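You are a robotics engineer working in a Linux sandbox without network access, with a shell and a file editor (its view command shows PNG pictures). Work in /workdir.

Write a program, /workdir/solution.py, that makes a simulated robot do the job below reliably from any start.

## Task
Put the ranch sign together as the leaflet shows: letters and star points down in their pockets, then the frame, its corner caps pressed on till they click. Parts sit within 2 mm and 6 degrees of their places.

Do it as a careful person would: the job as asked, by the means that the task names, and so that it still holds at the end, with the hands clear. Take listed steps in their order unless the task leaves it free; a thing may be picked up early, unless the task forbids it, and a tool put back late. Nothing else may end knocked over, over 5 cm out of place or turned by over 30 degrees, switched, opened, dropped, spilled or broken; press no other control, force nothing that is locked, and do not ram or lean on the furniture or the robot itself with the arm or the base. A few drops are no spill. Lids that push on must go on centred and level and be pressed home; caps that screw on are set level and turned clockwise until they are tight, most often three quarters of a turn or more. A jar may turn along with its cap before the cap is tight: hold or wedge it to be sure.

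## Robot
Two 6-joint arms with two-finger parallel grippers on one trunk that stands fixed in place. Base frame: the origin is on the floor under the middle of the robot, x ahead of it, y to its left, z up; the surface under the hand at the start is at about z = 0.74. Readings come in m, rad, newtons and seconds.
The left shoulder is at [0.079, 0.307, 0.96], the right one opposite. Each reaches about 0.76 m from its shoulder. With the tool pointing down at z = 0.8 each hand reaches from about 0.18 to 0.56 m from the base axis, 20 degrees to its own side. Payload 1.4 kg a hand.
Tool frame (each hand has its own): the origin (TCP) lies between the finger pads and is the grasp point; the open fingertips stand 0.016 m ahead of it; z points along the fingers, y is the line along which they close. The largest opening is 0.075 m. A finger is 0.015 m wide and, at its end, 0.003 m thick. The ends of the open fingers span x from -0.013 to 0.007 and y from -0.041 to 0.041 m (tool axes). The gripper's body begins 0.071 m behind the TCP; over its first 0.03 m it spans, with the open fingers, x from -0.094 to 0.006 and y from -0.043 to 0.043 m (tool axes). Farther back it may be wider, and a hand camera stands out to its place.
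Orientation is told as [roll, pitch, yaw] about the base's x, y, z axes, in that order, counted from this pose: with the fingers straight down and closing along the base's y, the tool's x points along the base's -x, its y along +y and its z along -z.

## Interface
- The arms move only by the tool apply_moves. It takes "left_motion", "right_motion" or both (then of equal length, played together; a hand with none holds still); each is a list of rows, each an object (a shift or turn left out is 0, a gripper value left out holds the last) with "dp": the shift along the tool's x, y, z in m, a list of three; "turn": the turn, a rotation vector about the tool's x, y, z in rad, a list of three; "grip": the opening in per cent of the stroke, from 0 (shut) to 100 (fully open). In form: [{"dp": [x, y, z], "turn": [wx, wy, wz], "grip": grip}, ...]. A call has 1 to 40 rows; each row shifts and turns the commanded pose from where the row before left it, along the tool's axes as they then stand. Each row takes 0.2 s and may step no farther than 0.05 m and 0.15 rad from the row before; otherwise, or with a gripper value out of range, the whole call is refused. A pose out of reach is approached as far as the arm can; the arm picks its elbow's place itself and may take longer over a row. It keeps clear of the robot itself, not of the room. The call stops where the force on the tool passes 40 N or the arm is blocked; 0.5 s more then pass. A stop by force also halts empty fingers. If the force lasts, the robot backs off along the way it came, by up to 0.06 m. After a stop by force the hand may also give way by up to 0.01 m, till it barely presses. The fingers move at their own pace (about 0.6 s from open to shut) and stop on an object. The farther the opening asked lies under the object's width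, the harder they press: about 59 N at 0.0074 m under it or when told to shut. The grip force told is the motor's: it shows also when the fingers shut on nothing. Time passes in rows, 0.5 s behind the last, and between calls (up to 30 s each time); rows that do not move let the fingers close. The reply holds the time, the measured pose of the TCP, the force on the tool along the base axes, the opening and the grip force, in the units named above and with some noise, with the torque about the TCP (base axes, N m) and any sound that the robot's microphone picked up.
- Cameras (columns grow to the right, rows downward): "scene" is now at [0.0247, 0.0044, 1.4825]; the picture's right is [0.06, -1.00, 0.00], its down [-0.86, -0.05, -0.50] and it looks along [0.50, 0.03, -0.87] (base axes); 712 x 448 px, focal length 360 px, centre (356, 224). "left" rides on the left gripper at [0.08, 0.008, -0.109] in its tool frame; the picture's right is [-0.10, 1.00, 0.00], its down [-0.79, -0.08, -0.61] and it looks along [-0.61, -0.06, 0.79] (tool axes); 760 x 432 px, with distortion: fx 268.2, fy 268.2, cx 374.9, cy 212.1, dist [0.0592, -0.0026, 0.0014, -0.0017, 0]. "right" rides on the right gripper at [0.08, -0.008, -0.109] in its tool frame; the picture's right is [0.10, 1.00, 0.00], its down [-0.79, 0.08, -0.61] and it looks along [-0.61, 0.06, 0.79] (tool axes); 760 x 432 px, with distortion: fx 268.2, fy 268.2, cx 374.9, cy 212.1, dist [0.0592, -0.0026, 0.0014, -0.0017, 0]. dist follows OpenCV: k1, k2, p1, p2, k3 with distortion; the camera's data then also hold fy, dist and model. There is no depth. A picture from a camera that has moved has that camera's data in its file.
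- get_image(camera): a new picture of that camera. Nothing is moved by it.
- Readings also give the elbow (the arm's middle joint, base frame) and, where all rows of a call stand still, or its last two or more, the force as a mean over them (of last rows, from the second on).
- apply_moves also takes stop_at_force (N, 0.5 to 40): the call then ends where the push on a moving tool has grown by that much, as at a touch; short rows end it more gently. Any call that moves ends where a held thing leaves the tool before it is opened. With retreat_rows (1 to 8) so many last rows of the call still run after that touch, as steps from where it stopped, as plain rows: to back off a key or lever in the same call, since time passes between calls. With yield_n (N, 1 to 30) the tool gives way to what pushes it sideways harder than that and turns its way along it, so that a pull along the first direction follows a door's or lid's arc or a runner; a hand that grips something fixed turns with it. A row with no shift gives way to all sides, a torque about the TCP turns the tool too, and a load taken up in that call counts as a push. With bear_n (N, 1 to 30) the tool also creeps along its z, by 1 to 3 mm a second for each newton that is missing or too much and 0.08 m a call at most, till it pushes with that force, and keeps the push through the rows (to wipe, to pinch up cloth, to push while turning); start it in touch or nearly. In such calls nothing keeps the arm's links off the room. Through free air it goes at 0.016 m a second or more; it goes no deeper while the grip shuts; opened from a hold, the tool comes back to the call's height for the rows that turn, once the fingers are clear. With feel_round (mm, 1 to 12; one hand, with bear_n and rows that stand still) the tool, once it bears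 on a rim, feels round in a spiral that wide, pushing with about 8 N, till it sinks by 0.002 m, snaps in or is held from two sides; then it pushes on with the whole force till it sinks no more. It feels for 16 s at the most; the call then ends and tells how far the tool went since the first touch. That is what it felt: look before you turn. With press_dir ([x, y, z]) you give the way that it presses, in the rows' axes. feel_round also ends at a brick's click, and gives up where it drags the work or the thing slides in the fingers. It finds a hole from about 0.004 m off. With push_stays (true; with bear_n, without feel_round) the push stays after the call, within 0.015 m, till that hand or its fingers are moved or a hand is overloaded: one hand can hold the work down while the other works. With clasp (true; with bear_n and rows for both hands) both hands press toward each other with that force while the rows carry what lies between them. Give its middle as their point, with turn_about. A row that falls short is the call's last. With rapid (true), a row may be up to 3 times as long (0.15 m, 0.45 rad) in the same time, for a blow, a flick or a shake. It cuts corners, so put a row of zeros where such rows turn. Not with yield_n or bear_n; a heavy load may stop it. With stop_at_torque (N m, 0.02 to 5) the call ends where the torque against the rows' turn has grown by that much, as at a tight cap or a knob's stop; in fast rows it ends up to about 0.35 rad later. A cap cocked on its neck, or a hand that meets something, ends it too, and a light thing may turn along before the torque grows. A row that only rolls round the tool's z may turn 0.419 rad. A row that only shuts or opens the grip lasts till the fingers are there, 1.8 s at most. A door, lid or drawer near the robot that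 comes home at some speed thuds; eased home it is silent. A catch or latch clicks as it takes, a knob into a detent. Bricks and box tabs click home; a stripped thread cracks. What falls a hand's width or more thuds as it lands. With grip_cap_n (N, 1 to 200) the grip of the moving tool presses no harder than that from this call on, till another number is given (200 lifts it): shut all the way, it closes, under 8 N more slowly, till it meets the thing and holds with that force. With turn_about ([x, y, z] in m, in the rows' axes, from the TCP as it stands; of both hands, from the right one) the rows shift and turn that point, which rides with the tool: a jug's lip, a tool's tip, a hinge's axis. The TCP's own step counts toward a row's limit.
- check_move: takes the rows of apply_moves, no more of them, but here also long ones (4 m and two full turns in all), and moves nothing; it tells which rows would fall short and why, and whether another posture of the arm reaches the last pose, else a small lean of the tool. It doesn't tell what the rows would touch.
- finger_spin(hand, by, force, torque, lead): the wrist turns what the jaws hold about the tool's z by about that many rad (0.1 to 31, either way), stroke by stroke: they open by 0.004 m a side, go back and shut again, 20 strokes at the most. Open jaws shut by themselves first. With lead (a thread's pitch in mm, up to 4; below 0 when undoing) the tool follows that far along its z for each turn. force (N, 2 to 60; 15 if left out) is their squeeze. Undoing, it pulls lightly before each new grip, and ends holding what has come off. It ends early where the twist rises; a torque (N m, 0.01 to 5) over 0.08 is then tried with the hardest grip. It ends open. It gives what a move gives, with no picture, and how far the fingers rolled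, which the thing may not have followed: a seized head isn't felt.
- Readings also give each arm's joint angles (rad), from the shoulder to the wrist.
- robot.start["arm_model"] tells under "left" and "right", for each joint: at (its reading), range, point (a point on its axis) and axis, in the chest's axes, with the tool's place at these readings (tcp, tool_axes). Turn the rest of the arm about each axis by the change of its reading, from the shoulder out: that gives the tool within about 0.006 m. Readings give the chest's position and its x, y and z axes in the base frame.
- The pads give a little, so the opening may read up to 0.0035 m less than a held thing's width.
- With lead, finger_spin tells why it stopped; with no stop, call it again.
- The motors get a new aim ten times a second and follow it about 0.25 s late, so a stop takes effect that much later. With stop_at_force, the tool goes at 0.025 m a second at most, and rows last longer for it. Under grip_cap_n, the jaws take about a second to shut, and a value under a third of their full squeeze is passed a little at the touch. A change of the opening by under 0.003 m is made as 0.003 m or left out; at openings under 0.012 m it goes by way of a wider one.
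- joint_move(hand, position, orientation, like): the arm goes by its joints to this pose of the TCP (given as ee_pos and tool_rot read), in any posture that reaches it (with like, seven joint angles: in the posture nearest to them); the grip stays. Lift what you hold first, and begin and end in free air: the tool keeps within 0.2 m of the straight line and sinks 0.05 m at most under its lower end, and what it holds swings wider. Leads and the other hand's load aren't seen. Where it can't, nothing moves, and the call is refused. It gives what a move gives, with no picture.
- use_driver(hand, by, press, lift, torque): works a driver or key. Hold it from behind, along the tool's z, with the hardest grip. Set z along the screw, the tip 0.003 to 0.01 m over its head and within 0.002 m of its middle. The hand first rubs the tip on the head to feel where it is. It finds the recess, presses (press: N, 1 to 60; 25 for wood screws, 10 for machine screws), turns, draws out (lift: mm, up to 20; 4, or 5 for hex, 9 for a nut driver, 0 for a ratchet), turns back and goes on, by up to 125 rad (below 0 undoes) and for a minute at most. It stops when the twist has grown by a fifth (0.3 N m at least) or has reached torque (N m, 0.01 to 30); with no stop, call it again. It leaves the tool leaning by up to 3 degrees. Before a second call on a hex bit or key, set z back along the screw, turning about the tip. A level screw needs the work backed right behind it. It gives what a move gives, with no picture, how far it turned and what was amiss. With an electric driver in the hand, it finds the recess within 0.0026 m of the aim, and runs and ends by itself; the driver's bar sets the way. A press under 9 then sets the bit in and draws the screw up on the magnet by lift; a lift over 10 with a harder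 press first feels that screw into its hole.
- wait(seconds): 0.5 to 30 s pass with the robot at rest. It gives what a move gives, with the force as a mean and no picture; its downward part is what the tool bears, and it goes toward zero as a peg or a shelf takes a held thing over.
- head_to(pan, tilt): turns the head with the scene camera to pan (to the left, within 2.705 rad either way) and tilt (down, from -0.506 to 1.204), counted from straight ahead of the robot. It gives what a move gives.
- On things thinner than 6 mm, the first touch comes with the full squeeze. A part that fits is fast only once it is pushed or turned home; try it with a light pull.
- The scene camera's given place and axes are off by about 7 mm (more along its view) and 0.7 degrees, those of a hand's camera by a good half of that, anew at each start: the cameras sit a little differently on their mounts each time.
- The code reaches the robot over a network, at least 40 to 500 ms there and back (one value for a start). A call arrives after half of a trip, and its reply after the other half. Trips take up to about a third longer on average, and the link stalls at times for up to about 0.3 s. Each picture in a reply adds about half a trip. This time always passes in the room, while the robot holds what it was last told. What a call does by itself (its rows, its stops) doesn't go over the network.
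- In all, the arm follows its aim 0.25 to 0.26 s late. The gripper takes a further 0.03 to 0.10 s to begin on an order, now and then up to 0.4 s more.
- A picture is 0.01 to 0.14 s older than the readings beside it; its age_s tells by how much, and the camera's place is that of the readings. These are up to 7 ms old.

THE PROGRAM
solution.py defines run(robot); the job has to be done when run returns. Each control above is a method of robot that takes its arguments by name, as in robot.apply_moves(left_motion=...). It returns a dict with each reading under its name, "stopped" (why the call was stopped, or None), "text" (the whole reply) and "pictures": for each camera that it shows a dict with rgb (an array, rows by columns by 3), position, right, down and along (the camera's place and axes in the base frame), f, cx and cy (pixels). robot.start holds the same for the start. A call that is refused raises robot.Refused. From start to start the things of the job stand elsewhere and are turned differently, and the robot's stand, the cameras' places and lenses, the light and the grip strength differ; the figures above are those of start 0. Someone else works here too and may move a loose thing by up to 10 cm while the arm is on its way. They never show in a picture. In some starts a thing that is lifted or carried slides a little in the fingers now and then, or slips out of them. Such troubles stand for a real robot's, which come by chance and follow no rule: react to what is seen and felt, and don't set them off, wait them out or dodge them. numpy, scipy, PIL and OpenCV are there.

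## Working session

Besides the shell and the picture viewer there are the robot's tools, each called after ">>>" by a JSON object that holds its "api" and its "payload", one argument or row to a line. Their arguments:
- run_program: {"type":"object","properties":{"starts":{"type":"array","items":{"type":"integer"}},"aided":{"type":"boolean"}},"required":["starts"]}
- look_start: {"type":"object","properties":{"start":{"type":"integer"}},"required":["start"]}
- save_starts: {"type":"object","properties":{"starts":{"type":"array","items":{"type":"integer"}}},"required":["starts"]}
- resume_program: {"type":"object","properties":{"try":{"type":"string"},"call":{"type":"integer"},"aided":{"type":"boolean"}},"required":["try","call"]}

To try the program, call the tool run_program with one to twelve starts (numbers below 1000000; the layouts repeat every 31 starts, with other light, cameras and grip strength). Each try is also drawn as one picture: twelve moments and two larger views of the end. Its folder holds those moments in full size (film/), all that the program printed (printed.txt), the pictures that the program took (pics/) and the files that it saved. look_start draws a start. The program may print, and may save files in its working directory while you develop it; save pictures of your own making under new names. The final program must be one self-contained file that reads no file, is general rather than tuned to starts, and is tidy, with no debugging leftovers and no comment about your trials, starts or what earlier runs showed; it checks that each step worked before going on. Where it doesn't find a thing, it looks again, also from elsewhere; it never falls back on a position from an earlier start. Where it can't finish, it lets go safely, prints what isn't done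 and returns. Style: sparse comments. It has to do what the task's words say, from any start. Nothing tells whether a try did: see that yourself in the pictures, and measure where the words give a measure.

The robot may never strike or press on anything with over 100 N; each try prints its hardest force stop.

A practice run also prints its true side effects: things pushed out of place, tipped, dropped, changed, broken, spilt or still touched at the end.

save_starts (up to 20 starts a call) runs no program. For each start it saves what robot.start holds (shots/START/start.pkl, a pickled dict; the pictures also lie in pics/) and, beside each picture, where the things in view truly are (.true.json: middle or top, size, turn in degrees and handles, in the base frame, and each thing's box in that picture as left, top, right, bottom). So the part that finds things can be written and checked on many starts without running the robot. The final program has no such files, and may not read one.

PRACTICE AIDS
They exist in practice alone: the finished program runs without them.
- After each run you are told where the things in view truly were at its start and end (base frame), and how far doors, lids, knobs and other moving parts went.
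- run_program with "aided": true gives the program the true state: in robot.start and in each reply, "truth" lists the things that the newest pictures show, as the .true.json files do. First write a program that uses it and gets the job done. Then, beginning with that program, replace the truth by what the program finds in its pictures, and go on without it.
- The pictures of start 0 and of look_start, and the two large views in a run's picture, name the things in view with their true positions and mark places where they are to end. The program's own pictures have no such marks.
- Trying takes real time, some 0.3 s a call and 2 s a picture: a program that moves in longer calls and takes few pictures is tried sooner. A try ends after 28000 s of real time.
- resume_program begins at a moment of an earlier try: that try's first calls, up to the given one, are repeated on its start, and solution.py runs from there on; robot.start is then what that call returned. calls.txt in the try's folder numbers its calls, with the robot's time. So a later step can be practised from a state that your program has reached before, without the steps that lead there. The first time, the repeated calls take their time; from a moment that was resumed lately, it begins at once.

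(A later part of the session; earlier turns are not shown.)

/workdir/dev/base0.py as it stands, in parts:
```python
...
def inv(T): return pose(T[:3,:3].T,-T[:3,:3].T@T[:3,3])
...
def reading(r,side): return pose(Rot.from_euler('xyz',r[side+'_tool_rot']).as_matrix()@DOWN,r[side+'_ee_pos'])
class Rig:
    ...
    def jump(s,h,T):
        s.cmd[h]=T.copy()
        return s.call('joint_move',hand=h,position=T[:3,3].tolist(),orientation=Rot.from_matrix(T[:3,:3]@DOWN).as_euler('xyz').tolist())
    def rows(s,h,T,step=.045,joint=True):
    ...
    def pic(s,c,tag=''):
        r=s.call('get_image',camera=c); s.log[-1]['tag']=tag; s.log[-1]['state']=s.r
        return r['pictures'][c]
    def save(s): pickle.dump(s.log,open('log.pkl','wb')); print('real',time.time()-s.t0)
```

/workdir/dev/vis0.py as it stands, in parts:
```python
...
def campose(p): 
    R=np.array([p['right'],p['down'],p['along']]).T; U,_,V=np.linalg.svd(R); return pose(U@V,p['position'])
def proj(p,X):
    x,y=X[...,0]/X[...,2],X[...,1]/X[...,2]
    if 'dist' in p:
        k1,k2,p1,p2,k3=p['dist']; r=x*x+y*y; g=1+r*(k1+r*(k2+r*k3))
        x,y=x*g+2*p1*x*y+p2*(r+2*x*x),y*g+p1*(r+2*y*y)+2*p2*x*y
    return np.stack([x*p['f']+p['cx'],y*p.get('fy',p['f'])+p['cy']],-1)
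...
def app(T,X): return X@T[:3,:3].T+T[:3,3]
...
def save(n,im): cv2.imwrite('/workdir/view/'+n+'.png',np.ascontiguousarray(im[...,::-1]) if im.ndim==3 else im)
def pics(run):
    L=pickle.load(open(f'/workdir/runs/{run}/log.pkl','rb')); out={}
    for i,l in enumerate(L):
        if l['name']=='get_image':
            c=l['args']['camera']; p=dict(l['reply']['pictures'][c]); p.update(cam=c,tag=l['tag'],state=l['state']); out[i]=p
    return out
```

>>> {"api": "run_program", "payload": {
  "starts": [0,4],
  "aided": true
}}

```text
start 0: the program ran to its end; ended at 131 s after 85 calls; force stops 0; side effects: none; picture: runs/006_start0/film.png
truly, at the start (base frame, m): wooden r letter middle [0.388, -0.305, 0.749], turned -28.0 degrees; wooden a letter middle [0.414, -0.158, 0.749], turned 118.0 degrees; wooden n letter middle [0.496, -0.222, 0.749], turned 176.0 degrees; wooden c letter middle [0.298, 0.012, 0.749], turned -97.0 degrees; wooden h letter middle [0.301, -0.388, 0.749], turned 150.0 degrees; star point middle [0.457, -0.311, 0.751], turned -25.0 degrees; star point middle [0.548, -0.117, 0.751], turned -91.0 degrees; star point middle [0.667, -0.356, 0.751], turned 26.0 degrees; star point middle [0.335, -0.142, 0.751], turned -59.0 degrees; star point middle [0.688, -0.119, 0.751], turned 162.0 degrees; short frame rail middle [0.525, 0.33, 0.748], turned 180.0 degrees; long frame rail middle [0.531, 0.471, 0.748], turned 7.0 degrees; short frame rail middle [0.501, 0.373, 0.748], turned 1.0 degrees; long frame rail middle [0.551, 0.616, 0.748], turned -162.0 degrees; corner cap middle [0.672, 0.037, 0.748], turned 157.0 degrees; corner cap middle [0.493, -0.39, 0.748], turned 66.0 degrees
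truly, at the end (base frame, m): wooden r letter middle [0.388, -0.305, 0.749], turned -28.0 degrees; wooden a letter middle [0.414, -0.158, 0.749], turned 118.0 degrees; wooden n letter middle [0.496, -0.222, 0.749], turned 176.0 degrees; wooden c letter middle [0.298, 0.012, 0.749], turned -97.0 degrees; wooden h letter middle [0.301, -0.388, 0.749], turned 150.0 degrees; star point middle [0.457, -0.311, 0.751], turned -25.0 degrees; star point middle [0.548, -0.117, 0.751], turned -91.0 degrees; star point middle [0.667, -0.356, 0.751], turned 26.0 degrees; star point middle [0.335, -0.142, 0.751], turned -59.0 degrees; star point middle [0.688, -0.119, 0.751], turned 162.0 degrees; short frame rail middle [0.525, 0.33, 0.748], turned 180.0 degrees; long frame rail middle [0.531, 0.471, 0.748], turned 7.0 degrees; short frame rail middle [0.501, 0.373, 0.748], turned 1.0 degrees; long frame rail middle [0.551, 0.616, 0.748], turned -162.0 degrees; corner cap middle [0.672, 0.037, 0.748], turned 157.0 degrees; corner cap middle [0.493, -0.39, 0.748], turned 66.0 degrees
1798193362.6401103
1798193511.1013458
real 148.54089045524597

start 4: the program ran to its end; ended at 152 s after 97 calls; force stops 0; side effects: none; picture: runs/006_start4/film.png
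truly, at the start (base frame, m): wooden r letter middle [0.269, -0.348, 0.749], turned 151.0 degrees; wooden a letter middle [0.413, -0.239, 0.749], turned -121.0 degrees; wooden n letter middle [0.472, -0.329, 0.749], turned -98.0 degrees; wooden c letter middle [0.215, 0.017, 0.749], turned -126.0 degrees; wooden h letter middle [0.264, -0.436, 0.749], turned 36.0 degrees; star point middle [0.231, -0.191, 0.751], turned 19.0 degrees; star point middle [0.599, -0.331, 0.751], turned 28.0 degrees; star point middle [0.299, -0.186, 0.751], turned 167.0 degrees; star point middle [0.371, -0.371, 0.751], turned 23.0 degrees; star point middle [0.486, -0.189, 0.751], turned -79.0 degrees; short frame rail middle [0.315, 0.286, 0.748], turned 6.0 degrees; long frame rail middle [0.389, 0.387, 0.748], turned 1.0 degrees; short frame rail middle [0.396, 0.538, 0.748], turned -171.0 degrees; long frame rail middle [0.37, 0.443, 0.748], turned -3.0 degrees; corner cap middle [0.397, -0.174, 0.748], turned -173.0 degrees; corner cap middle [0.298, -0.269, 0.748], turned 117.0 degrees
truly, at the end (base frame, m): wooden r letter middle [0.269, -0.348, 0.749], turned 151.0 degrees; wooden a letter middle [0.413, -0.239, 0.749], turned -121.0 degrees; wooden n letter middle [0.472, -0.329, 0.749], turned -98.0 degrees; wooden c letter middle [0.215, 0.017, 0.749], turned -126.0 degrees; wooden h letter middle [0.264, -0.436, 0.749], turned 36.0 degrees; star point middle [0.231, -0.191, 0.751], turned 19.0 degrees; star point middle [0.599, -0.331, 0.751], turned 28.0 degrees; star point middle [0.299, -0.186, 0.751], turned 167.0 degrees; star point middle [0.371, -0.371, 0.751], turned 23.0 degrees; star point middle [0.486, -0.189, 0.751], turned -79.0 degrees; short frame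 rail middle [0.315, 0.286, 0.748], turned 6.0 degrees; long frame rail middle [0.389, 0.387, 0.748], turned 1.0 degrees; short frame rail middle [0.396, 0.538, 0.748], turned -171.0 degrees; long frame rail middle [0.37, 0.443, 0.748], turned -3.0 degrees; corner cap middle [0.397, -0.174, 0.748], turned -173.0 degrees; corner cap middle [0.298, -0.269, 0.748], turned 117.0 degrees
1798193363.6022785
1798193529.1043007
real 165.53218603134155
```

```bash
cd /workdir; cat > dev/v1.py <<'E'
from vis0 import *
P=pics('006_start0')
print([(i,p['tag'][:16]) for i,p in P.items()])
t=[]
for i,p in P.items():
    if '[' not in p['tag']: continue
    c=np.array(eval(p['tag'][p['tag'].index('['):])); uv=proj(p,app(inv(campose(p)),c)).astype(int)
    im=cv2.copyMakeBorder(p['rgb'],100,100,100,100,0)[uv[1]+30:uv[1]+170,uv[0]+30:uv[0]+170]
    t.append(cv2.putText(cv2.resize(im,None,fx=1.8,fy=1.8,interpolation=cv2.INTER_CUBIC),str(i),(5,20),0,.7,(255,255,0),2))
save('a',np.vstack([np.hstack(t[j*6:j*6+6]) for j in range(4)]))
E
python3 dev/v1.py
```

```text
[(3, 'survey'), (6, 'wooden r letter['), (8, 'wooden r letter['), (10, 'wooden r letter['), (12, 'wooden a letter['), (14, 'wooden a letter['), (16, 'wooden a letter['), (18, 'wooden n letter['), (20, 'wooden n letter['), (22, 'wooden n letter['), (24, 'wooden c letter['), (26, 'wooden c letter['), (28, 'wooden c letter['), (30, 'wooden h letter['), (32, 'wooden h letter['), (34, 'wooden h letter['), (36, 'star point[0.457'), (38, 'star point[0.457'), (40, 'star point[0.457'), (42, 'star point[0.335'), (44, 'star point[0.335'), (46, 'star point[0.335'), (48, 'corner cap[0.493'), (50, 'corner cap[0.493'), (52, 'corner cap[0.493'), (55, 'board'), (57, 'board'), (59, 'board'), (61, 'board'), (63, 'board'), (65, 'board'), (67, 'board'),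 (69, 'board'), (71, 'board'), (73, 'board'), (75, 'board'), (78, 'w0'), (80, 'w30'), (82, 'w60'), (84, 'w100')]
```

View /workdir/view/a.png

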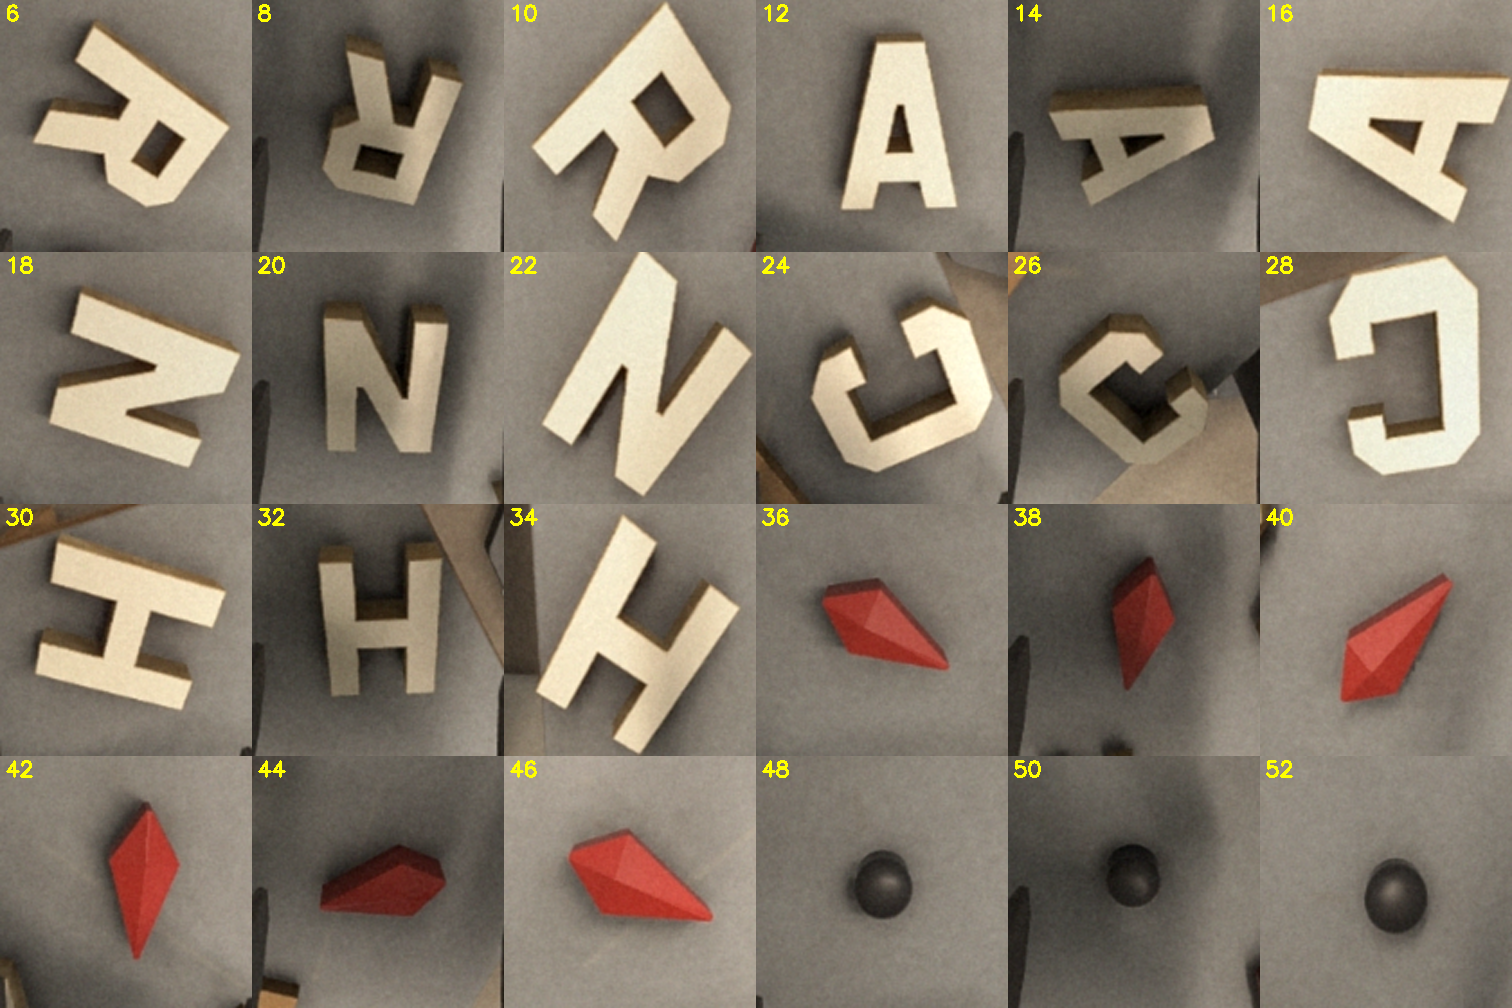

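```bash
mkdir -p /workdir/src; cd /workdir; cat > src/a_geom.py <<'E'
import numpy as np
import cv2
from scipy.ndimage import gaussian_filter1d, maximum_filter1d
from scipy.optimize import least_squares
from scipy.spatial.transform import Rotation

cv2.setNumThreads(1)
MM = 0.001
DEG = np.pi / 180


# ---------------------------------------------------------------- poses

def rx(a):
    c, s = np.cos(a), np.sin(a)
    return np.array([[1, 0, 0], [0, c, -s], [0, s, c]])


def ry(a):
    c, s = np.cos(a), np.sin(a)
    return np.array([[c, 0, s], [0, 1, 0], [-s, 0, c]])


def rz(a):
    c, s = np.cos(a), np.sin(a)
    return np.array([[c, -s, 0], [s, c, 0], [0, 0, 1]])


def pose(R=None, p=(0, 0, 0)):
    T = np.eye(4)
    if R is not None:
        T[:3, :3] = R
    T[:3, 3] = p
    return T


def shift(x=0.0, y=0.0, z=0.0):
    return pose(None, (x, y, z))


def flat(x, y, z, yaw):
    return pose(rz(yaw), (x, y, z))


def inv(T):
    return pose(T[:3, :3].T, -T[:3, :3].T @ T[:3, 3])


def apply(T, X):
    return np.asarray(X) @ T[:3, :3].T + T[:3, 3]


def to_pose(v):
    return pose(cv2.Rodrigues(np.array(v[3:], float))[0], v[:3])


def to_vec(T):
    return np.r_[T[:3, 3], Rotation.from_matrix(T[:3, :3]).as_rotvec()]


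def yaw_of(T):
    return np.arctan2(T[1, 0] - T[0, 1], T[0, 0] + T[1, 1])


def tilt_of(T):
    return np.arccos(np.clip(T[2, 2], -1, 1))


def wrap(a, period=2 * np.pi):
    return (a + period / 2) % period - period / 2


def norm(v):
    return float(np.linalg.norm(v))


def spread(x, y, z, tilt_x, tilt_y, yaw):
    """A pose's uncertainty, given in mm and degrees."""
    return np.array([x * MM, y * MM, z * MM, tilt_x * DEG, tilt_y * DEG, yaw * DEG])
E
cat > src/b_mesh.py <<'E'


# ---------------------------------------------------------------- shapes

class Shape:
    """Flat faces in painting order (by layer, then from far to near)."""

    def __init__(self):
        self.V, self.faces = np.zeros((0, 3)), []

    def points(self, P):
        self.V = np.vstack([self.V, P])
        return list(range(len(self.V) - len(P), len(self.V)))

    def face(self, loops, colour, layer, smooth=False):
        self.faces.append((loops, colour, layer, smooth))

    def ring(self, outline, z):
        return self.points(np.c_[outline, np.full(len(outline), z)] * MM)

    def band(self, low, high, colour, layer, smooth=False):
        for k in range(len(low)):
            self.face([[low[k - 1], low[k], high[k], high[k - 1]]], colour, layer, smooth)

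    def prism(self, outline, z0, z1, top, side, layer=0, holes=(), hole_z=None, hole_side=None):
        loops = []
        for k, line in enumerate([outline, *holes]):
            line = np.array(line, float)[::-1 if k else 1]
            loops.append(self.ring(line, z1))
            low = self.ring(line, hole_z if k and hole_z is not None else z0)
            self.band(low, loops[-1], hole_side if k and hole_side else side, layer, is_round(line))
        self.face(loops, top, layer + 1)
        return self

    def lathe(self, profile, colour, top, layer=0, at=(0, 0)):
        rings = [self.ring(circle(r, *at), z) for r, z in profile]
        for low, high in zip(rings, rings[1:]):
            self.band(low, high, colour, layer, True)
        self.face([rings[-1]], top, layer + 1, top == colour)
        return self

    def done(self):
        normals, sides = [], {}
        for f, (loops, *_) in enumerate(self.faces):
            P = self.V[loops[0]]
            n = np.cross(P, np.roll(P, -1, 0)).sum(0)
            normals.append(n / norm(n))
            for loop in loops:
                for a, b in zip(loop, loop[1:] + loop[:1]):
                    sides.setdefault((min(a, b), max(a, b)), []).append(f)
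        self.normals = np.array(normals)
        self.centres = np.array([self.V[f[0][0]].mean(0) for f in self.faces])
        self.colours = np.array([f[1] for f in self.faces], float)
        self.layers = np.array([f[2] for f in self.faces])
        self.edges = np.array([(a, b, f[0], f[-1]) for (a, b), f in sides.items()])
        smooth = np.array([f[3] for f in self.faces])
        f, g = self.edges[:, 2:].T
        self.soft = smooth[f] & smooth[g] & (f != g)
        return self


def circle(r, x=0.0, y=0.0, n=20):
    a = np.arange(n) * 2 * np.pi / n
    return np.c_[x + r * np.cos(a), y + r * np.sin(a)]


def is_round(line):
    return len(line) == 20


def box(x, y):
    return np.array([(-x, -y), (x, -y), (x, y), (-x, y)], float)
E
cat > src/d_view.py <<'E'


# ---------------------------------------------------------------- pictures

FINE = 4
HALF = 3
NEAR = 0.012


def clip_near(P):
    out = []
    for a, b in zip(P, np.roll(P, -1, 0)):
        if a[2] >= NEAR:
            out.append(a)
        if (a[2] >= NEAR) != (b[2] >= NEAR):
            out.append(a + (b - a) * (NEAR - a[2]) / (b[2] - a[2]))
    return np.array(out)


class Fit:
    """A fitted pose, with its covariance, the share of its edges that were seen, and their number."""

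    def __init__(self, T, cov=None, share=0.0, count=0):
        self.T, self.cov, self.share, self.count = T, cov, share, count


class View:
    """A picture in which shapes are fitted by their edges. Poses are in the camera's frame."""

    def __init__(self, pic):
        self.rgb = np.asarray(pic["rgb"], np.float32)
        self.soft = cv2.GaussianBlur(self.rgb, (0, 0), 0.6)
        self.h, self.w = self.rgb.shape[:2]
        self.f, self.c = pic["f"], np.array([pic["cx"], pic["cy"]])
        self.dist = np.array(pic.get("dist", np.zeros(5)), float)
        u, _, v = np.linalg.svd(np.array([pic["right"], pic["down"], pic["along"]]).T)
        self.told = pose(u @ v, pic["position"])
        self.even = self.read(np.stack(np.meshgrid(np.arange(self.w), np.arange(self.h)), -1), self.rgb)

    def project(self, X):
        return X[..., :2] / np.maximum(X[..., 2:], 1e-4) * self.f + self.c

    def distort(self, uv):
        x, y = np.moveaxis((uv - self.c) / self.f, -1, 0)
        k1, k2, p1, p2, k3 = self.dist
        r = np.minimum(x * x + y * y, 9)
        g = 1 + r * (k1 + r * (k2 + r * k3))
        return np.stack([x * g + 2 * p1 * x * y + p2 * (r + 2 * x * x),
                         y * g + p1 * (r + 2 * y * y) + 2 * p2 * x * y], -1) * self.f + self.c

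    def read(self, uv, image=None):
        raw = self.distort(uv).astype(np.float32)
        return cv2.remap(self.soft if image is None else image, raw, None, cv2.INTER_CUBIC,
                         borderMode=cv2.BORDER_REPLICATE)

    def inside(self, uv, edge=2):
        raw = self.distort(uv)
        return ((raw >= edge) & (raw <= (self.w - 1 - edge, self.h - 1 - edge))).all(-1)

    def paint(self, items):
        """Face numbers, FINE times finer than the picture; later items cover earlier ones."""
        ids = np.zeros((self.h * FINE, self.w * FINE), np.uint16)
        firsts, colours, first = [], [np.array([[140.0, 135, 128]])], 1
        for shape, T in items:
            X, eye = apply(T, shape.V), inv(T)[:3, 3]
            uv = self.project(X)
            fine = np.round(((uv + 0.5) * FINE - 0.5).clip(-1e5, 1e5) * 16).astype(np.int32)
            away = shape.centres - eye
            front = (away * shape.normals).sum(1) < 0
            for f in np.lexsort((-(away ** 2).sum(1), shape.layers)):
                if not front[f]:
                    continue
                loops = []
                for loop in shape.faces[f][0]:
                    if X[loop, 2].min() >= NEAR:
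                        loops.append(fine[loop])
                    elif X[loop, 2].max() > NEAR:
                        cut = self.project(clip_near(X[loop]))
                        loops.append(np.round(((cut + 0.5) * FINE - 0.5) * 16).astype(np.int32))
                if loops:
                    cv2.fillPoly(ids, loops, int(first + f), cv2.LINE_8, 4)
            firsts.append(first)
            colours.append(shape.colours)
            first += len(shape.faces)
        return ids, firsts + [first], np.vstack(colours)

    def tint(self, ids, colours):
        """The faces' colours as this picture shows them."""
        small = ids[FINE // 2::FINE, FINE // 2::FINE]
        cross = cv2.getStructuringElement(cv2.MORPH_CROSS, (3, 3))
        pure = cv2.erode(small, cross) == cv2.dilate(small, cross)
        k, seen = small[pure], self.even[pure]
        n = np.bincount(k, minlength=len(colours))[:, None]
        total = np.stack([np.bincount(k, seen[:, c], len(colours)) for c in range(3)], 1)
        return (total + 12 * colours) / (n + 12)

    def edge_points(self, shape, T, gap):
        eye = inv(T)[:3, 3]
        front = ((shape.centres - eye) * shape.normals).sum(1) < 0
        a, b, f, g = shape.edges.T
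        live = np.flatnonzero(np.where(shape.soft, front[f] != front[g], front[f] | front[g]))
        A, B = shape.V[a[live]], shape.V[b[live]]
        depth = np.maximum(apply(T, (A + B) / 2)[:, 2], 0.1)
        n = np.maximum(np.linalg.norm(B - A, axis=1) * self.f / depth / gap, 1).astype(int)
        e = np.repeat(np.arange(len(live)), n)
        s = (np.arange(n.sum()) - np.repeat(np.cumsum(n) - n, n) + 0.5) / n[e]
        return live[e], s, A[e] + (B - A)[e] * s[:, None], (B - A)[e]

    def measure(self, items, moving, reach, gap, tinted, hidden):
        """Slides the painted profile of each edge point across the picture and scores each shift."""
        ids, firsts, colours = self.paint(items)
        if tinted:
            colours = self.tint(ids, colours)
        rows = []
        for k in moving:
            shape, T = items[k]
            edge, s, P, along = self.edge_points(shape, T, gap)
            rows.append(np.c_[apply(T, P), along @ T[:3, :3].T, shape.edges[edge, 2:] + firsts[k],
                              edge, s, np.full(len(s), k)])
        rows = np.vstack(rows)
        rows = rows[(rows[:, 2] > 0.03) & self.inside(self.project(rows[:, :3]), 5)]
        if len(rows) < 6:
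            return None
        X = rows[:, :3]
        uv = self.project(X)
        t = self.project(X + 0.01 * rows[:, 3:6]) - uv
        t /= np.linalg.norm(t, axis=1, keepdims=True) + 1e-12
        n = t[:, ::-1] * (1, -1)

        def grid(across):
            return (uv[:, None, None] + n[:, None, None] * across[:, None, None]
                    + t[:, None, None] * np.array([-1.0, 0, 1])[:, None])

        across = np.arange(-(HALF + 1) * 4, (HALF + 1) * 4 + 1) / 4
        fine = np.round((grid(across) + 0.5) * FINE - 0.5).astype(int)
        faces = ids[fine[..., 1].clip(0, self.h * FINE - 1), fine[..., 0].clip(0, self.w * FINE - 1)]
        middle = faces[:, np.abs(across) <= 0.5, 1]
        keep = ((middle == rows[:, 6:7]) | (middle == rows[:, 7:8])).any(1)
        if hidden is not None:
            cell = np.round(uv).astype(int)
            keep &= ~hidden[cell[:, 1].clip(0, self.h - 1), cell[:, 0].clip(0, self.w - 1)]
        model = gaussian_filter1d(colours[faces].mean(2), 4 * 0.95, axis=1, order=1, mode="nearest")
        model = 4 * model[:, 4:-4:2]
        taper = np.cos(np.linspace(-1.2, 1.2, model.shape[1]))[:, None] ** 2
        power = (model ** 2 * taper).sum((1, 2))
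        keep &= power > 40
        if keep.sum() < 6:
            return None
        rows, X, uv, n, t, model, power = (v[keep] for v in (rows, X, uv, n, t, model, power))
        spots = grid(np.arange(-(reach + HALF) * 2 - 1, (reach + HALF) * 2 + 2) / 2)
        seen = self.read(spots.reshape(len(X), -1, 2)).reshape(len(X), -1, 3, 3).mean(2)
        seen = np.lib.stride_tricks.sliding_window_view(seen[:, 2:] - seen[:, :-2], model.shape[1], axis=1)
        dot = np.einsum("jdck,jkc->jd", seen, (model * taper).astype(np.float32))
        own = np.einsum("jdck,jdck,k->jd", seen, seen, taper[:, 0].astype(np.float32))
        score = dot / np.sqrt(power[:, None] * (own + 0.04 * power[:, None] + 25))
        return X, uv, n, score.clip(0, 1) ** 2, dot / np.sqrt(power[:, None]), rows[:, 8:]

    def slopes(self, X, n, frame):
        """How far each edge point moves across its edge as the frame shifts and turns."""
        z = X[:, 2:]
        g = np.c_[n, -(n * X[:, :2]).sum(1, keepdims=True) / z] * self.f / z
        g = g @ frame[:3, :3]
        return np.c_[g, np.cross(apply(inv(frame), X), g)]

    @staticmethod
    def peaks(score, strength, expect, width):
        reach = (score.shape[1] - 1) / 4
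        at = np.arange(score.shape[1]) / 2 - reach
        top = np.zeros(score.shape, bool)
        top[:, 1:-1] = (strength[:, 1:-1] >= strength[:, :-2]) & (strength[:, 1:-1] > strength[:, 2:])
        k = (top * score * np.exp(-0.5 * ((at - expect[:, None]) / width) ** 2)).argmax(1).clip(1, len(at) - 2)
        j = np.arange(len(k))
        a, b, c = strength[j, k - 1], strength[j, k], strength[j, k + 1]
        off = at[k] + (0.25 * (a - c) / np.minimum(a - 2 * b + c, -1e-6)).clip(-0.5, 0.5)
        return off, score[j, k] * top[j, k], b

    def fit(self, items, moving, frame, sigma, reaches=(6, 3, 2), gap=4.0, hidden=None):
        """Moves the items numbered in moving, which ride on frame, onto their edges in the picture."""
        items, total, rng = list(items), np.zeros(6), np.random.default_rng(0)
        info = np.diag(1 / sigma ** 2) if sigma.ndim == 1 else np.linalg.inv(sigma)
        root, start, result = np.linalg.cholesky(np.linalg.inv(info)), frame, Fit(frame)
        for turn, reach in enumerate(reaches):
            found = self.measure(items, moving, reach, gap * (1 + (reach > 8)), turn > 0 and reach <= 3, hidden)
            if found is None:
                return Fit(frame)
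            X, _, n, score, strength, _ = found
            J, step = self.slopes(X, n, frame), np.zeros(6)
            if reach > 4:
                step = self.search(J, score, reach, root * (1 if turn == 0 else 0.4), rng)
            for width in (2.0, 1.2, 0.8, 0.6):
                off, quality, contrast = self.peaks(score, strength, J @ step, 1.5 * width)
                miss = off - J @ step
                w = quality ** 2 / (0.16 + (4 / np.maximum(contrast, 1)) ** 2) / (1 + (miss / width) ** 2) ** 2 / 2
                H = J.T * w @ J + info
                step = np.linalg.solve(H, J.T * w @ off - info @ total)
            move = frame @ to_pose(step) @ inv(frame)
            frame = move @ frame
            total = to_vec(inv(start) @ frame)
            for k in moving:
                items[k] = (items[k][0], move @ items[k][1])
            good = (quality > 0.45) & (np.abs(off - J @ step) < 0.8)
            result = Fit(frame, np.linalg.inv(H), float(good.mean()), int(good.sum()))
        return result

    @staticmethod
    def search(J, score, reach, root, rng):
        rows, best, size = np.arange(len(J))[:, None], np.zeros((6, 1)), 1.0
        back = np.linalg.inv(root)
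        scale = min(1.0, 0.6 * reach / np.median(np.linalg.norm(J @ root, axis=1)))
        for blur, count in ((reach / 5, 1500), (reach / 8, 600), (reach / 14, 400), (0.6, 300)):
            field = gaussian_filter1d(maximum_filter1d(score ** 2, 1 + 2 * int(blur), 1), 2 * max(blur, 0.6), 1)
            field = np.pad(field, ((0, 0), (1, 1)))
            tries = np.c_[best, best[:, rng.integers(best.shape[1], size=count)]
                          + scale * size * root @ rng.standard_normal((6, count))]
            k = np.round(2 * (J @ tries + reach) + 1).astype(int).clip(0, field.shape[1] - 1)
            value = field[rows, k].mean(0) - 0.003 * ((back @ tries) ** 2).sum(0)
            best, size = tries[:, np.argsort(-value)[:8]], size * 0.45
        return best[:, 0]
E
cat > dev/common.py <<'E'
import os
os.environ['OMP_NUM_THREADS']=os.environ['OPENBLAS_NUM_THREADS']='1'
import glob,pickle,time,json,sys
for _f in sorted(glob.glob('/workdir/src/*.py')): exec(compile(open(_f).read(),_f,'exec'))
np.set_printoptions(suppress=True,precision=4,linewidth=200)
def save(n,im): cv2.imwrite('/workdir/view/'+n+'.png',np.ascontiguousarray(np.clip(im,0,255).astype('u1')[...,::-1]) if im.ndim==3 else im)
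def pics(run):
    L=pickle.load(open(f'/workdir/runs/{run}/log.pkl','rb')); out={}
    for i,l in enumerate(L):
        if l['name']=='get_image':
            c=l['args']['camera']; p=dict(l['reply']['pictures'][c]); p.update(cam=c,tag=l.get('tag'),state=l['state'],cmd=l.get('cmd')); out[i]=p
    return out
def overlay(v,items,scale=2,roi=None,col=(0,255,255)):
    ids,_,_=v.paint(items)
    x0,y0,x1,y1=roi or (0,0,v.w,v.h)
    U,V=np.meshgrid((np.arange(int((x1-x0)*scale))+.5)/scale-.5+x0,(np.arange(int((y1-y0)*scale))+.5)/scale-.5+y0)
    im=v.read(np.stack([U,V],-1),v.rgb)
    k=ids[np.round((V+.5)*FINE-.5).astype(int).clip(0,ids.shape[0]-1),np.round((U+.5)*FINE-.5).astype(int).clip(0,ids.shape[1]-1)]
    e=(k!=np.roll(k,1,0))|(k!=np.roll(k,1,1)); e&=((np.arange(e.shape[0])[:,None]//2+np.arange(e.shape[1])//2)%2==0)
    im[e]=col; return im
def montage(t,n):
    t=list(t)
    while len(t)%n: t.append(t[0]*0)
    return np.vstack([np.hstack(t[j:j+n]) for j in range(0,len(t),n)])
def label(im,s): return cv2.putText(np.ascontiguousarray(np.clip(im,0,255).astype('u1')),str(s),(4,16),0,.5,(255,255,0),1)
E
cat > dev/m2.py <<'E'
from common import *
import base0
POCK=dict(
R=[(-125.7,-82.7),(-114.3,-82.5),(-114.3,-62.7),(-107,-62.7),(-98,-82.5),(-85.3,-82.3),(-94.5,-60.5),(-87,-53.5),(-87,-37.5),(-94,-30),(-125.7,-30.3)],
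A=[(-75.5,-82),(-63.5,-82),(-60.7,-72.5),(-46.5,-72.5),(-43.7,-82),(-32,-82),(-46.5,-29.3),(-61.3,-29.5)],
N=[(-23,-81.7),(-11.3,-81.7),(-11,-54),(-9,-54),(6.5,-81.5),(18,-81.5),(18,-29),(6.3,-29),(6.3,-57.5),(4.5,-57.5),(-10,-29.3),(-23,-29.3)],
C=[(28.5,-73),(36,-81),(61,-81),(69.5,-73),(69.3,-62.3),(58,-62.3),(58,-69.7),(40,-69.7),(39.7,-40),(57.7,-40),(57.7,-47),(69,-47),(69,-36.5),(61,-28.3),(36,-28.5),(28.3,-36.5)],
H=[(80,-80.5),(91.7,-80.5),(91.5,-60.3),(109,-60),(109.3,-80.3),(121,-80.3),(120.3,-27.8),(109,-27.8),(109,-48.5),(91.2,-48.7),(91,-28),(79.7,-28)])
fix=lambda P:(np.array(P)+(3.2,1.6))@rz(-.008)[:2,:2].T
PK=[fix(P) for P in POCK.values()]
K=np.array([(0,4.5),(11,19),(0,54),(-11,19)])
PK+=[K@rz(k*72*DEG)[:2,:2].T+(0,29) for k in range(5)]
sizes=np.cumsum([0]+[len(p) for p in PK])
def board(x):
    pk=[x[:2*sizes[-1]].reshape(-1,2)[a:b] for a,b in zip(sizes,sizes[1:])]
    depth,thick,bx,by0,by1,pt,px,py,pr,ph,pc,ptop,hy=x[2*sizes[-1]:]
    s=Shape()
    s.prism([(-bx,-by0),(bx,-by0),(bx,by1),(-bx,by1)],-thick-pt,-thick,(205,150,90),(120,80,40),0)
    s.face([s.ring(box(140,95),-depth)],(160,100,55),2)
    s.prism(box(160,hy),-thick,0,(105,72,52),(40,22,12),3,pk,-depth)
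    for u,v in box(px,py): s.lathe([(pr,0),(pr,ph-pc),(ptop,ph)],(130,100,55),(235,195,135),5,(u,v))
    return s
x0=np.r_[np.vstack(PK).ravel(),3.5,8,175,132,132,6,149,103,4,24,1.5,3,114]
def gmask(v):
    m=np.zeros((v.h,v.w),'u1'); g=v.even
    d=((g.max(2)-g.min(2))<14)&(g.max(2)<125)
    d=cv2.morphologyEx(d.astype('u1'),cv2.MORPH_OPEN,np.ones((3,3)))
    n,l=cv2.connectedComponents(d); m=(l==l[420,380]).astype('u1')
    return cv2.dilate(m,np.ones((9,9)))>0
if __name__=='__main__':
    B=board(x0).done(); out=[]; t=[]
    for run,yb,xb in(('005_start0',.105,.487),('006_start0',.105,.487),('006_start4',.05,.385)):
      P=pics(run)
      for i,p in P.items():
        if p['tag']!='board' or (run=='005_start0' and i>47): continue
        v=View(p); W=flat(xb,yb,.755,-np.pi/2); hid=gmask(v); best=None
        Tt=inv(v.told)@base0.reading(p['state'],p['cam']); F=Tt@shift(-.044,0,-.2)
        t0=time.time()
        for pitch in (0,-.05,.05):
          for roll in (0,-.04,.04):
            F1=F@to_pose([0,0,0,roll,pitch,0]); T=F1@inv(F)@inv(v.told)@W
            f=v.fit([(B,T)],[0],F1,spread(8,8,6,2,2,2),(24,10,3,2),hidden=hid); f.T=f.T@inv(F1)@T
            if best is None or f.share>best.share: best=f
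            if best.share>.55: break
          if best.share>.55: break
        print(run,i,round(best.share,2),best.count,to_vec(inv(W)@v.told@best.T)*[1e3,1e3,1e3,57,57,57],round(time.time()-t0,2))
        if best.share>.5: out.append((run,i,best.T))
    pickle.dump(out,open('dev/bposes.pkl','wb'))
E
python3 dev/m2.py
```

```text
005_start0 5 0.58 641 [12.6865  1.2848  5.6679  2.7135 -1.5881  0.3824] 0.14
005_start0 7 0.53 701 [11.7678  5.037   8.1103  3.9087 -1.714   0.6633] 1.18
005_start0 9 0.54 602 [ 7.1693  0.8884  4.674   3.0213 -0.8682  0.6723] 1.08
005_start0 11 0.56 752 [10.5261 -1.5119  3.87    2.8746 -1.2124  0.4967] 0.14
005_start0 13 0.56 749 [12.4873 -2.6711  3.3858  2.8263 -1.5374  0.4979] 0.46
005_start0 15 0.56 1101 [ 9.3189 -2.9759  6.4635  2.5223 -1.6067  0.7798] 0.24
005_start0 17 0.58 1001 [ 6.1601 -0.2724  8.2445  2.9619 -0.7519  0.7423] 0.19
005_start0 19 0.61 896 [13.9391 -6.5813  4.3682  2.2311 -2.2601  0.6206] 0.18
005_start0 21 0.61 483 [ 4.9407  1.8916  7.8942  1.9282 -0.8784  0.5702] 0.11
005_start0 23 0.68 524 [13.3331  1.5828  3.4934  2.3751 -1.5241  0.5145] 0.11
005_start0 25 0.56 300 [ 7.9703  3.7598  4.3455  2.4889 -0.856   0.561 ] 0.1
005_start0 27 0.57 669 [13.2815 -2.0487  4.3641  1.5581 -2.1581  0.0913] 0.15
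005_start0 29 0.63 854 [13.3825 -4.0009  7.0299  1.8529 -2.2812  0.3997] 0.16
005_start0 31 0.58 545 [ 6.6303  3.7552  8.211   2.33   -0.4229  1.2264] 0.14
005_start0 33 0.56 309 [4.7743 4.0217 2.1799 2.2692 0.8421 0.9015] 0.1
005_start0 35 0.56 577 [-0.0654  3.084   5.5289  2.6645  0.4312  0.9696] 0.13
005_start0 37 0.5 537 [-0.9111  1.0056  7.1049  2.5677  0.4845  0.9203] 1.28
005_start0 39 0.8 119 [-5.6289  7.7758  3.0525  0.943   0.2074  0.5982] 0.05
005_start0 41 0.5 295 [-7.5153  0.5085  2.1137  2.189   1.1669  0.5767] 0.81
005_start0 43 0.0 0 [-0. -0.  0. -0.  0. -0.] 0.02
005_start0 45 0.51 447 [ 4.6235  0.7151 11.2792  2.4488 -0.723   0.4833] 1.21
005_start0 47 0.57 489 [-6.8689 -0.1967 10.8809  2.7494  0.934   0.8442] 0.12
006_start0 55 0.79 623 [ 0.2354 -3.3106  4.2533  0.9791  0.2888 -0.3852] 0.12
006_start0 57 0.62 615 [-2.5113 -3.9188  2.2832  1.1914  0.7221 -0.0307] 0.16
006_start0 59 0.72 1000 [-5.9339 -1.5594  3.2267  1.6261  0.9531 -0.2624] 0.19
006_start0 61 0.71 1088 [-4.9268 -1.166   1.7344  1.5042  1.116   0.0206] 0.19
006_start0 63 0.52 631 [-1.7415 -4.7361  3.0281  1.4341  0.844  -0.1217] 1.43
006_start0 65 0.51 460 [ 0.1316 -2.3926  1.2939  1.2327  0.4082 -0.1025] 1.3
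006_start0 67 0.6 610 [-8.3873 -1.2769  4.1765  1.2314  1.3289 -0.0745] 0.15
006_start0 69 0.7 591 [-4.9806 -3.529   3.3227  1.3317  1.4982  0.0436] 0.13
006_start0 71 0.7 566 [ 2.8481 -0.6705  2.7282  1.3936  0.4035 -0.3659] 0.13
006_start0 73 0.76 440 [ 2.8019 -0.5064  5.0664  1.2933  0.2509 -0.474 ] 0.11
006_start0 75 0.86 511 [ 3.3957  2.3116  4.6498  1.2852  0.1635 -0.6515] 0.11
006_start4 67 0.72 942 [-6.5964 -4.0125 -1.9003 -0.6691  3.3782 -1.8414] 0.16
006_start4 69 0.72 935 [-4.4621 -4.7233 -4.0148 -0.9745  2.9581 -1.895 ] 0.16
006_start4 71 0.63 672 [-4.6304  0.7504 -3.3462 -0.7398  3.5524 -1.8132] 0.13
006_start4 73 0.68 793 [-5.7578 -3.8386 -3.3035 -0.8276  3.1596 -2.0602] 0.15
006_start4 75 0.65 838 [-6.0625 -2.5649 -3.1994 -0.8343  3.218  -1.85  ] 0.16
006_start4 77 0.77 564 [ 3.7226 -8.4245 -5.7123 -1.2872  2.8902 -1.9373] 0.12
006_start4 79 0.69 856 [ 7.2261 -7.3441 -2.6838 -0.846   2.2893 -2.5226] 0.15
006_start4 81 0.68 852 [ 7.0426 -8.0252 -2.7218 -0.8901  2.2891 -2.5218] 0.15
006_start4 83 0.65 518 [ 0.5896 -3.5737  1.2577 -1.6537  2.3381 -2.1388] 0.12
006_start4 85 0.72 576 [ 2.7562 -2.5729  0.9459 -1.5212  2.6277 -2.1999] 0.12
006_start4 87 0.81 349 [ 6.9845 -4.1714 -3.8725 -2.1868  2.0462 -2.5559] 0.1
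```

```bash
cd /workdir; cat > dev/ba.py <<'E'
from common import *
def ba(make,x,views,Ts,sig_x,sig_T=None,hid=None,extra=None,iters=(3,2,2,2),gap=2.5,lens=False,T0=None):
    """views: list of View; Ts: shape poses in cam; extra(k): items painted before"""
    x=np.array(x,float); x0=x.copy(); Ts=list(Ts); T0=T0 or list(Ts); nx=len(x); sig_x=np.broadcast_to(sig_x,x.shape)
    if sig_T is None: sig_T=spread(30,30,30,10,10,10)
    for reach in iters:
        S=make(x).done(); dV=np.stack([(make(x+1e-3*e).V-S.V)/1e-3 for e in np.eye(nx)],-1)
        data=[]
        for k,(v,T) in enumerate(zip(views,Ts)):
            it=(extra(k) if extra else [])+[(S,T)]
            m=v.measure(it,[len(it)-1],reach,gap,True,hid[k] if hid else None)
            if m is None: data.append(None); continue
            X,uv,n,score,st,meta=m; e=meta[:,0].astype(int); s=meta[:,1]
            J=v.slopes(X,n,T); dP=dV[S.edges[e,0]]*(1-s)[:,None,None]+dV[S.edges[e,1]]*s[:,None,None]
            Jx=np.einsum('jc,jcp->jp',J[:,:3],dP)
            off,q,con=v.peaks(score,st,np.zeros(len(X)),1.5)
            if lens:
                r=(uv-v.c)/v.f; r2=(r**2).sum(1,keepdims=True)
                Jx=np.c_[Jx,(n*r).sum(1),n,(n*r*r2).sum(1)]
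            data.append((J,Jx,off,q**2/(.16+(4/np.maximum(con,1))**2)/2))
        nl=4 if lens else 0; N=nx+nl+6*len(views); d=np.zeros(N)
        for width in (1.5,.8,.5,.4):
            H=np.zeros((N,N)); g=np.zeros(N); allr=[]
            H[:nx,:nx]+=np.diag(1/sig_x**2); g[:nx]-=(x-x0)/sig_x**2
            for k,D in enumerate(data):
                a=nx+nl+6*k; H[a:a+6,a:a+6]+=np.diag(1/sig_T**2); g[a:a+6]-=to_vec(inv(T0[k])@Ts[k])/sig_T**2
                if D is None: continue
                J,Jx,off,w=D; idx=np.r_[:nx+nl,a:a+6]; A=np.c_[Jx,J]; r=off-A@d[idx]; ww=w/(1+(r/width)**2)**2
                H[np.ix_(idx,idx)]+=A.T*ww@A; g[idx]+=A.T*ww@off; allr.append(r[w>1])
            d=np.linalg.solve(H,g)
        x+=d[:nx]; Ts=[T@to_pose(d[nx+nl+6*k:][:6]) for k,T in enumerate(Ts)]
        r=np.concatenate(allr); print('n',len(r),'mad px',round(1.48*np.median(abs(r)),3),'lens',d[nx:nx+nl])
    return x,Ts,np.sqrt(np.diag(np.linalg.inv(H)))[:nx]
E
cat > dev/m3.py <<'E'
from m2 import *
from ba import ba
out=pickle.load(open('dev/bposes.pkl','rb')); PP={r:pics(r) for r in set(o[0] for o in out)}
V=[View(PP[r][i]) for r,i,T in out]; Ts=[o[2] for o in out]; hid=[gmask(v) for v in V]
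x,Ts,sd=ba(board,x0,V,Ts,2.,hid=hid,iters=(3,3,2,2,2))
pickle.dump((x,[(o[0],o[1],T) for o,T in zip(out,Ts)]),open('dev/bfit.pkl','wb'))
ba(board,x,V,Ts,2.,hid=hid,iters=(2,),lens=True)
np.set_printoptions(precision=2)
for a,b in zip(sizes,sizes[1:]): print(x[2*a:2*b].reshape(-1,2).round(2).tolist())
print('depth,thick,bx,by0,by1,pt,px,py,pr,ph,pc,ptop,hy'); print(x[2*sizes[-1]:],sd[2*sizes[-1]:])
S=board(x).done()
save('a',montage([overlay(V[k],[(S,Ts[k])],2,(0,0,760,330)) for k in (5,19)],1))
E
python3 dev/m3.py
```

```text
n 52617 mad px 0.259 lens []
n 53610 mad px 0.244 lens []
n 54503 mad px 0.231 lens []
n 56008 mad px 0.229 lens []
n 57756 mad px 0.229 lens []
n 57744 mad px 0.217 lens [-0.0211 -0.0715  0.4771 -0.129 ]
[[-122.29, -80.27], [-110.65, -79.91], [-110.54, -60.16], [-104.23, -60.0], [-94.72, -80.06], [-81.6, -79.86], [-91.52, -57.79], [-83.72, -51.81], [-83.68, -34.58], [-90.88, -27.33], [-122.28, -27.34]]
[[-72.47, -80.17], [-60.28, -79.94], [-57.72, -70.05], [-44.35, -69.96], [-41.8, -79.97], [-29.6, -80.05], [-43.78, -27.32], [-58.18, -27.35]]
[[-20.41, -79.94], [-8.78, -80.05], [-8.63, -52.07], [-7.02, -52.43], [7.85, -80.06], [20.26, -79.97], [20.29, -27.29], [8.66, -27.33], [8.56, -54.92], [7.25, -55.42], [-7.86, -27.28], [-20.34, -27.33]]
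[[30.58, -71.77], [38.83, -80.02], [62.85, -79.98], [71.18, -71.82], [71.3, -61.21], [59.67, -61.35], [59.4, -68.21], [42.26, -68.25], [42.29, -39.05], [59.44, -38.97], [59.74, -46.01], [71.28, -45.92], [71.22, -35.37], [62.93, -27.27], [38.84, -27.3], [30.67, -35.39]]
[[81.6, -80.06], [93.22, -79.91], [93.28, -59.55], [110.51, -59.55], [110.62, -80.15], [122.26, -79.94], [122.27, -27.23], [110.7, -27.35], [110.52, -47.67], [93.34, -47.77], [93.26, -27.22], [81.6, -27.36]]
[[0.06, 34.43], [11.2, 50.07], [0.01, 85.45], [-11.21, 50.09]]
[[-3.97, 31.6], [-15.31, 47.1], [-52.44, 47.5], [-22.34, 25.82]]
[[-2.5, 26.95], [-20.68, 20.91], [-32.47, -14.28], [-2.51, 7.82]]
[[2.53, 26.94], [2.58, 7.74], [32.52, -14.21], [20.61, 20.93]]
[[3.99, 31.62], [22.32, 25.8], [52.45, 47.44], [15.33, 47.03]]
depth,thick,bx,by0,by1,pt,px,py,pr,ph,pc,ptop,hy
[  4.38   8.38 178.87 132.35 133.27   9.09 148.87 102.97   3.91  24.02  -0.06   3.92 114.28] [0.01 0.02 0.02 0.02 0.04 0.05 0.02 0.03 0.02 0.03 0.05 0.02 0.02]
```

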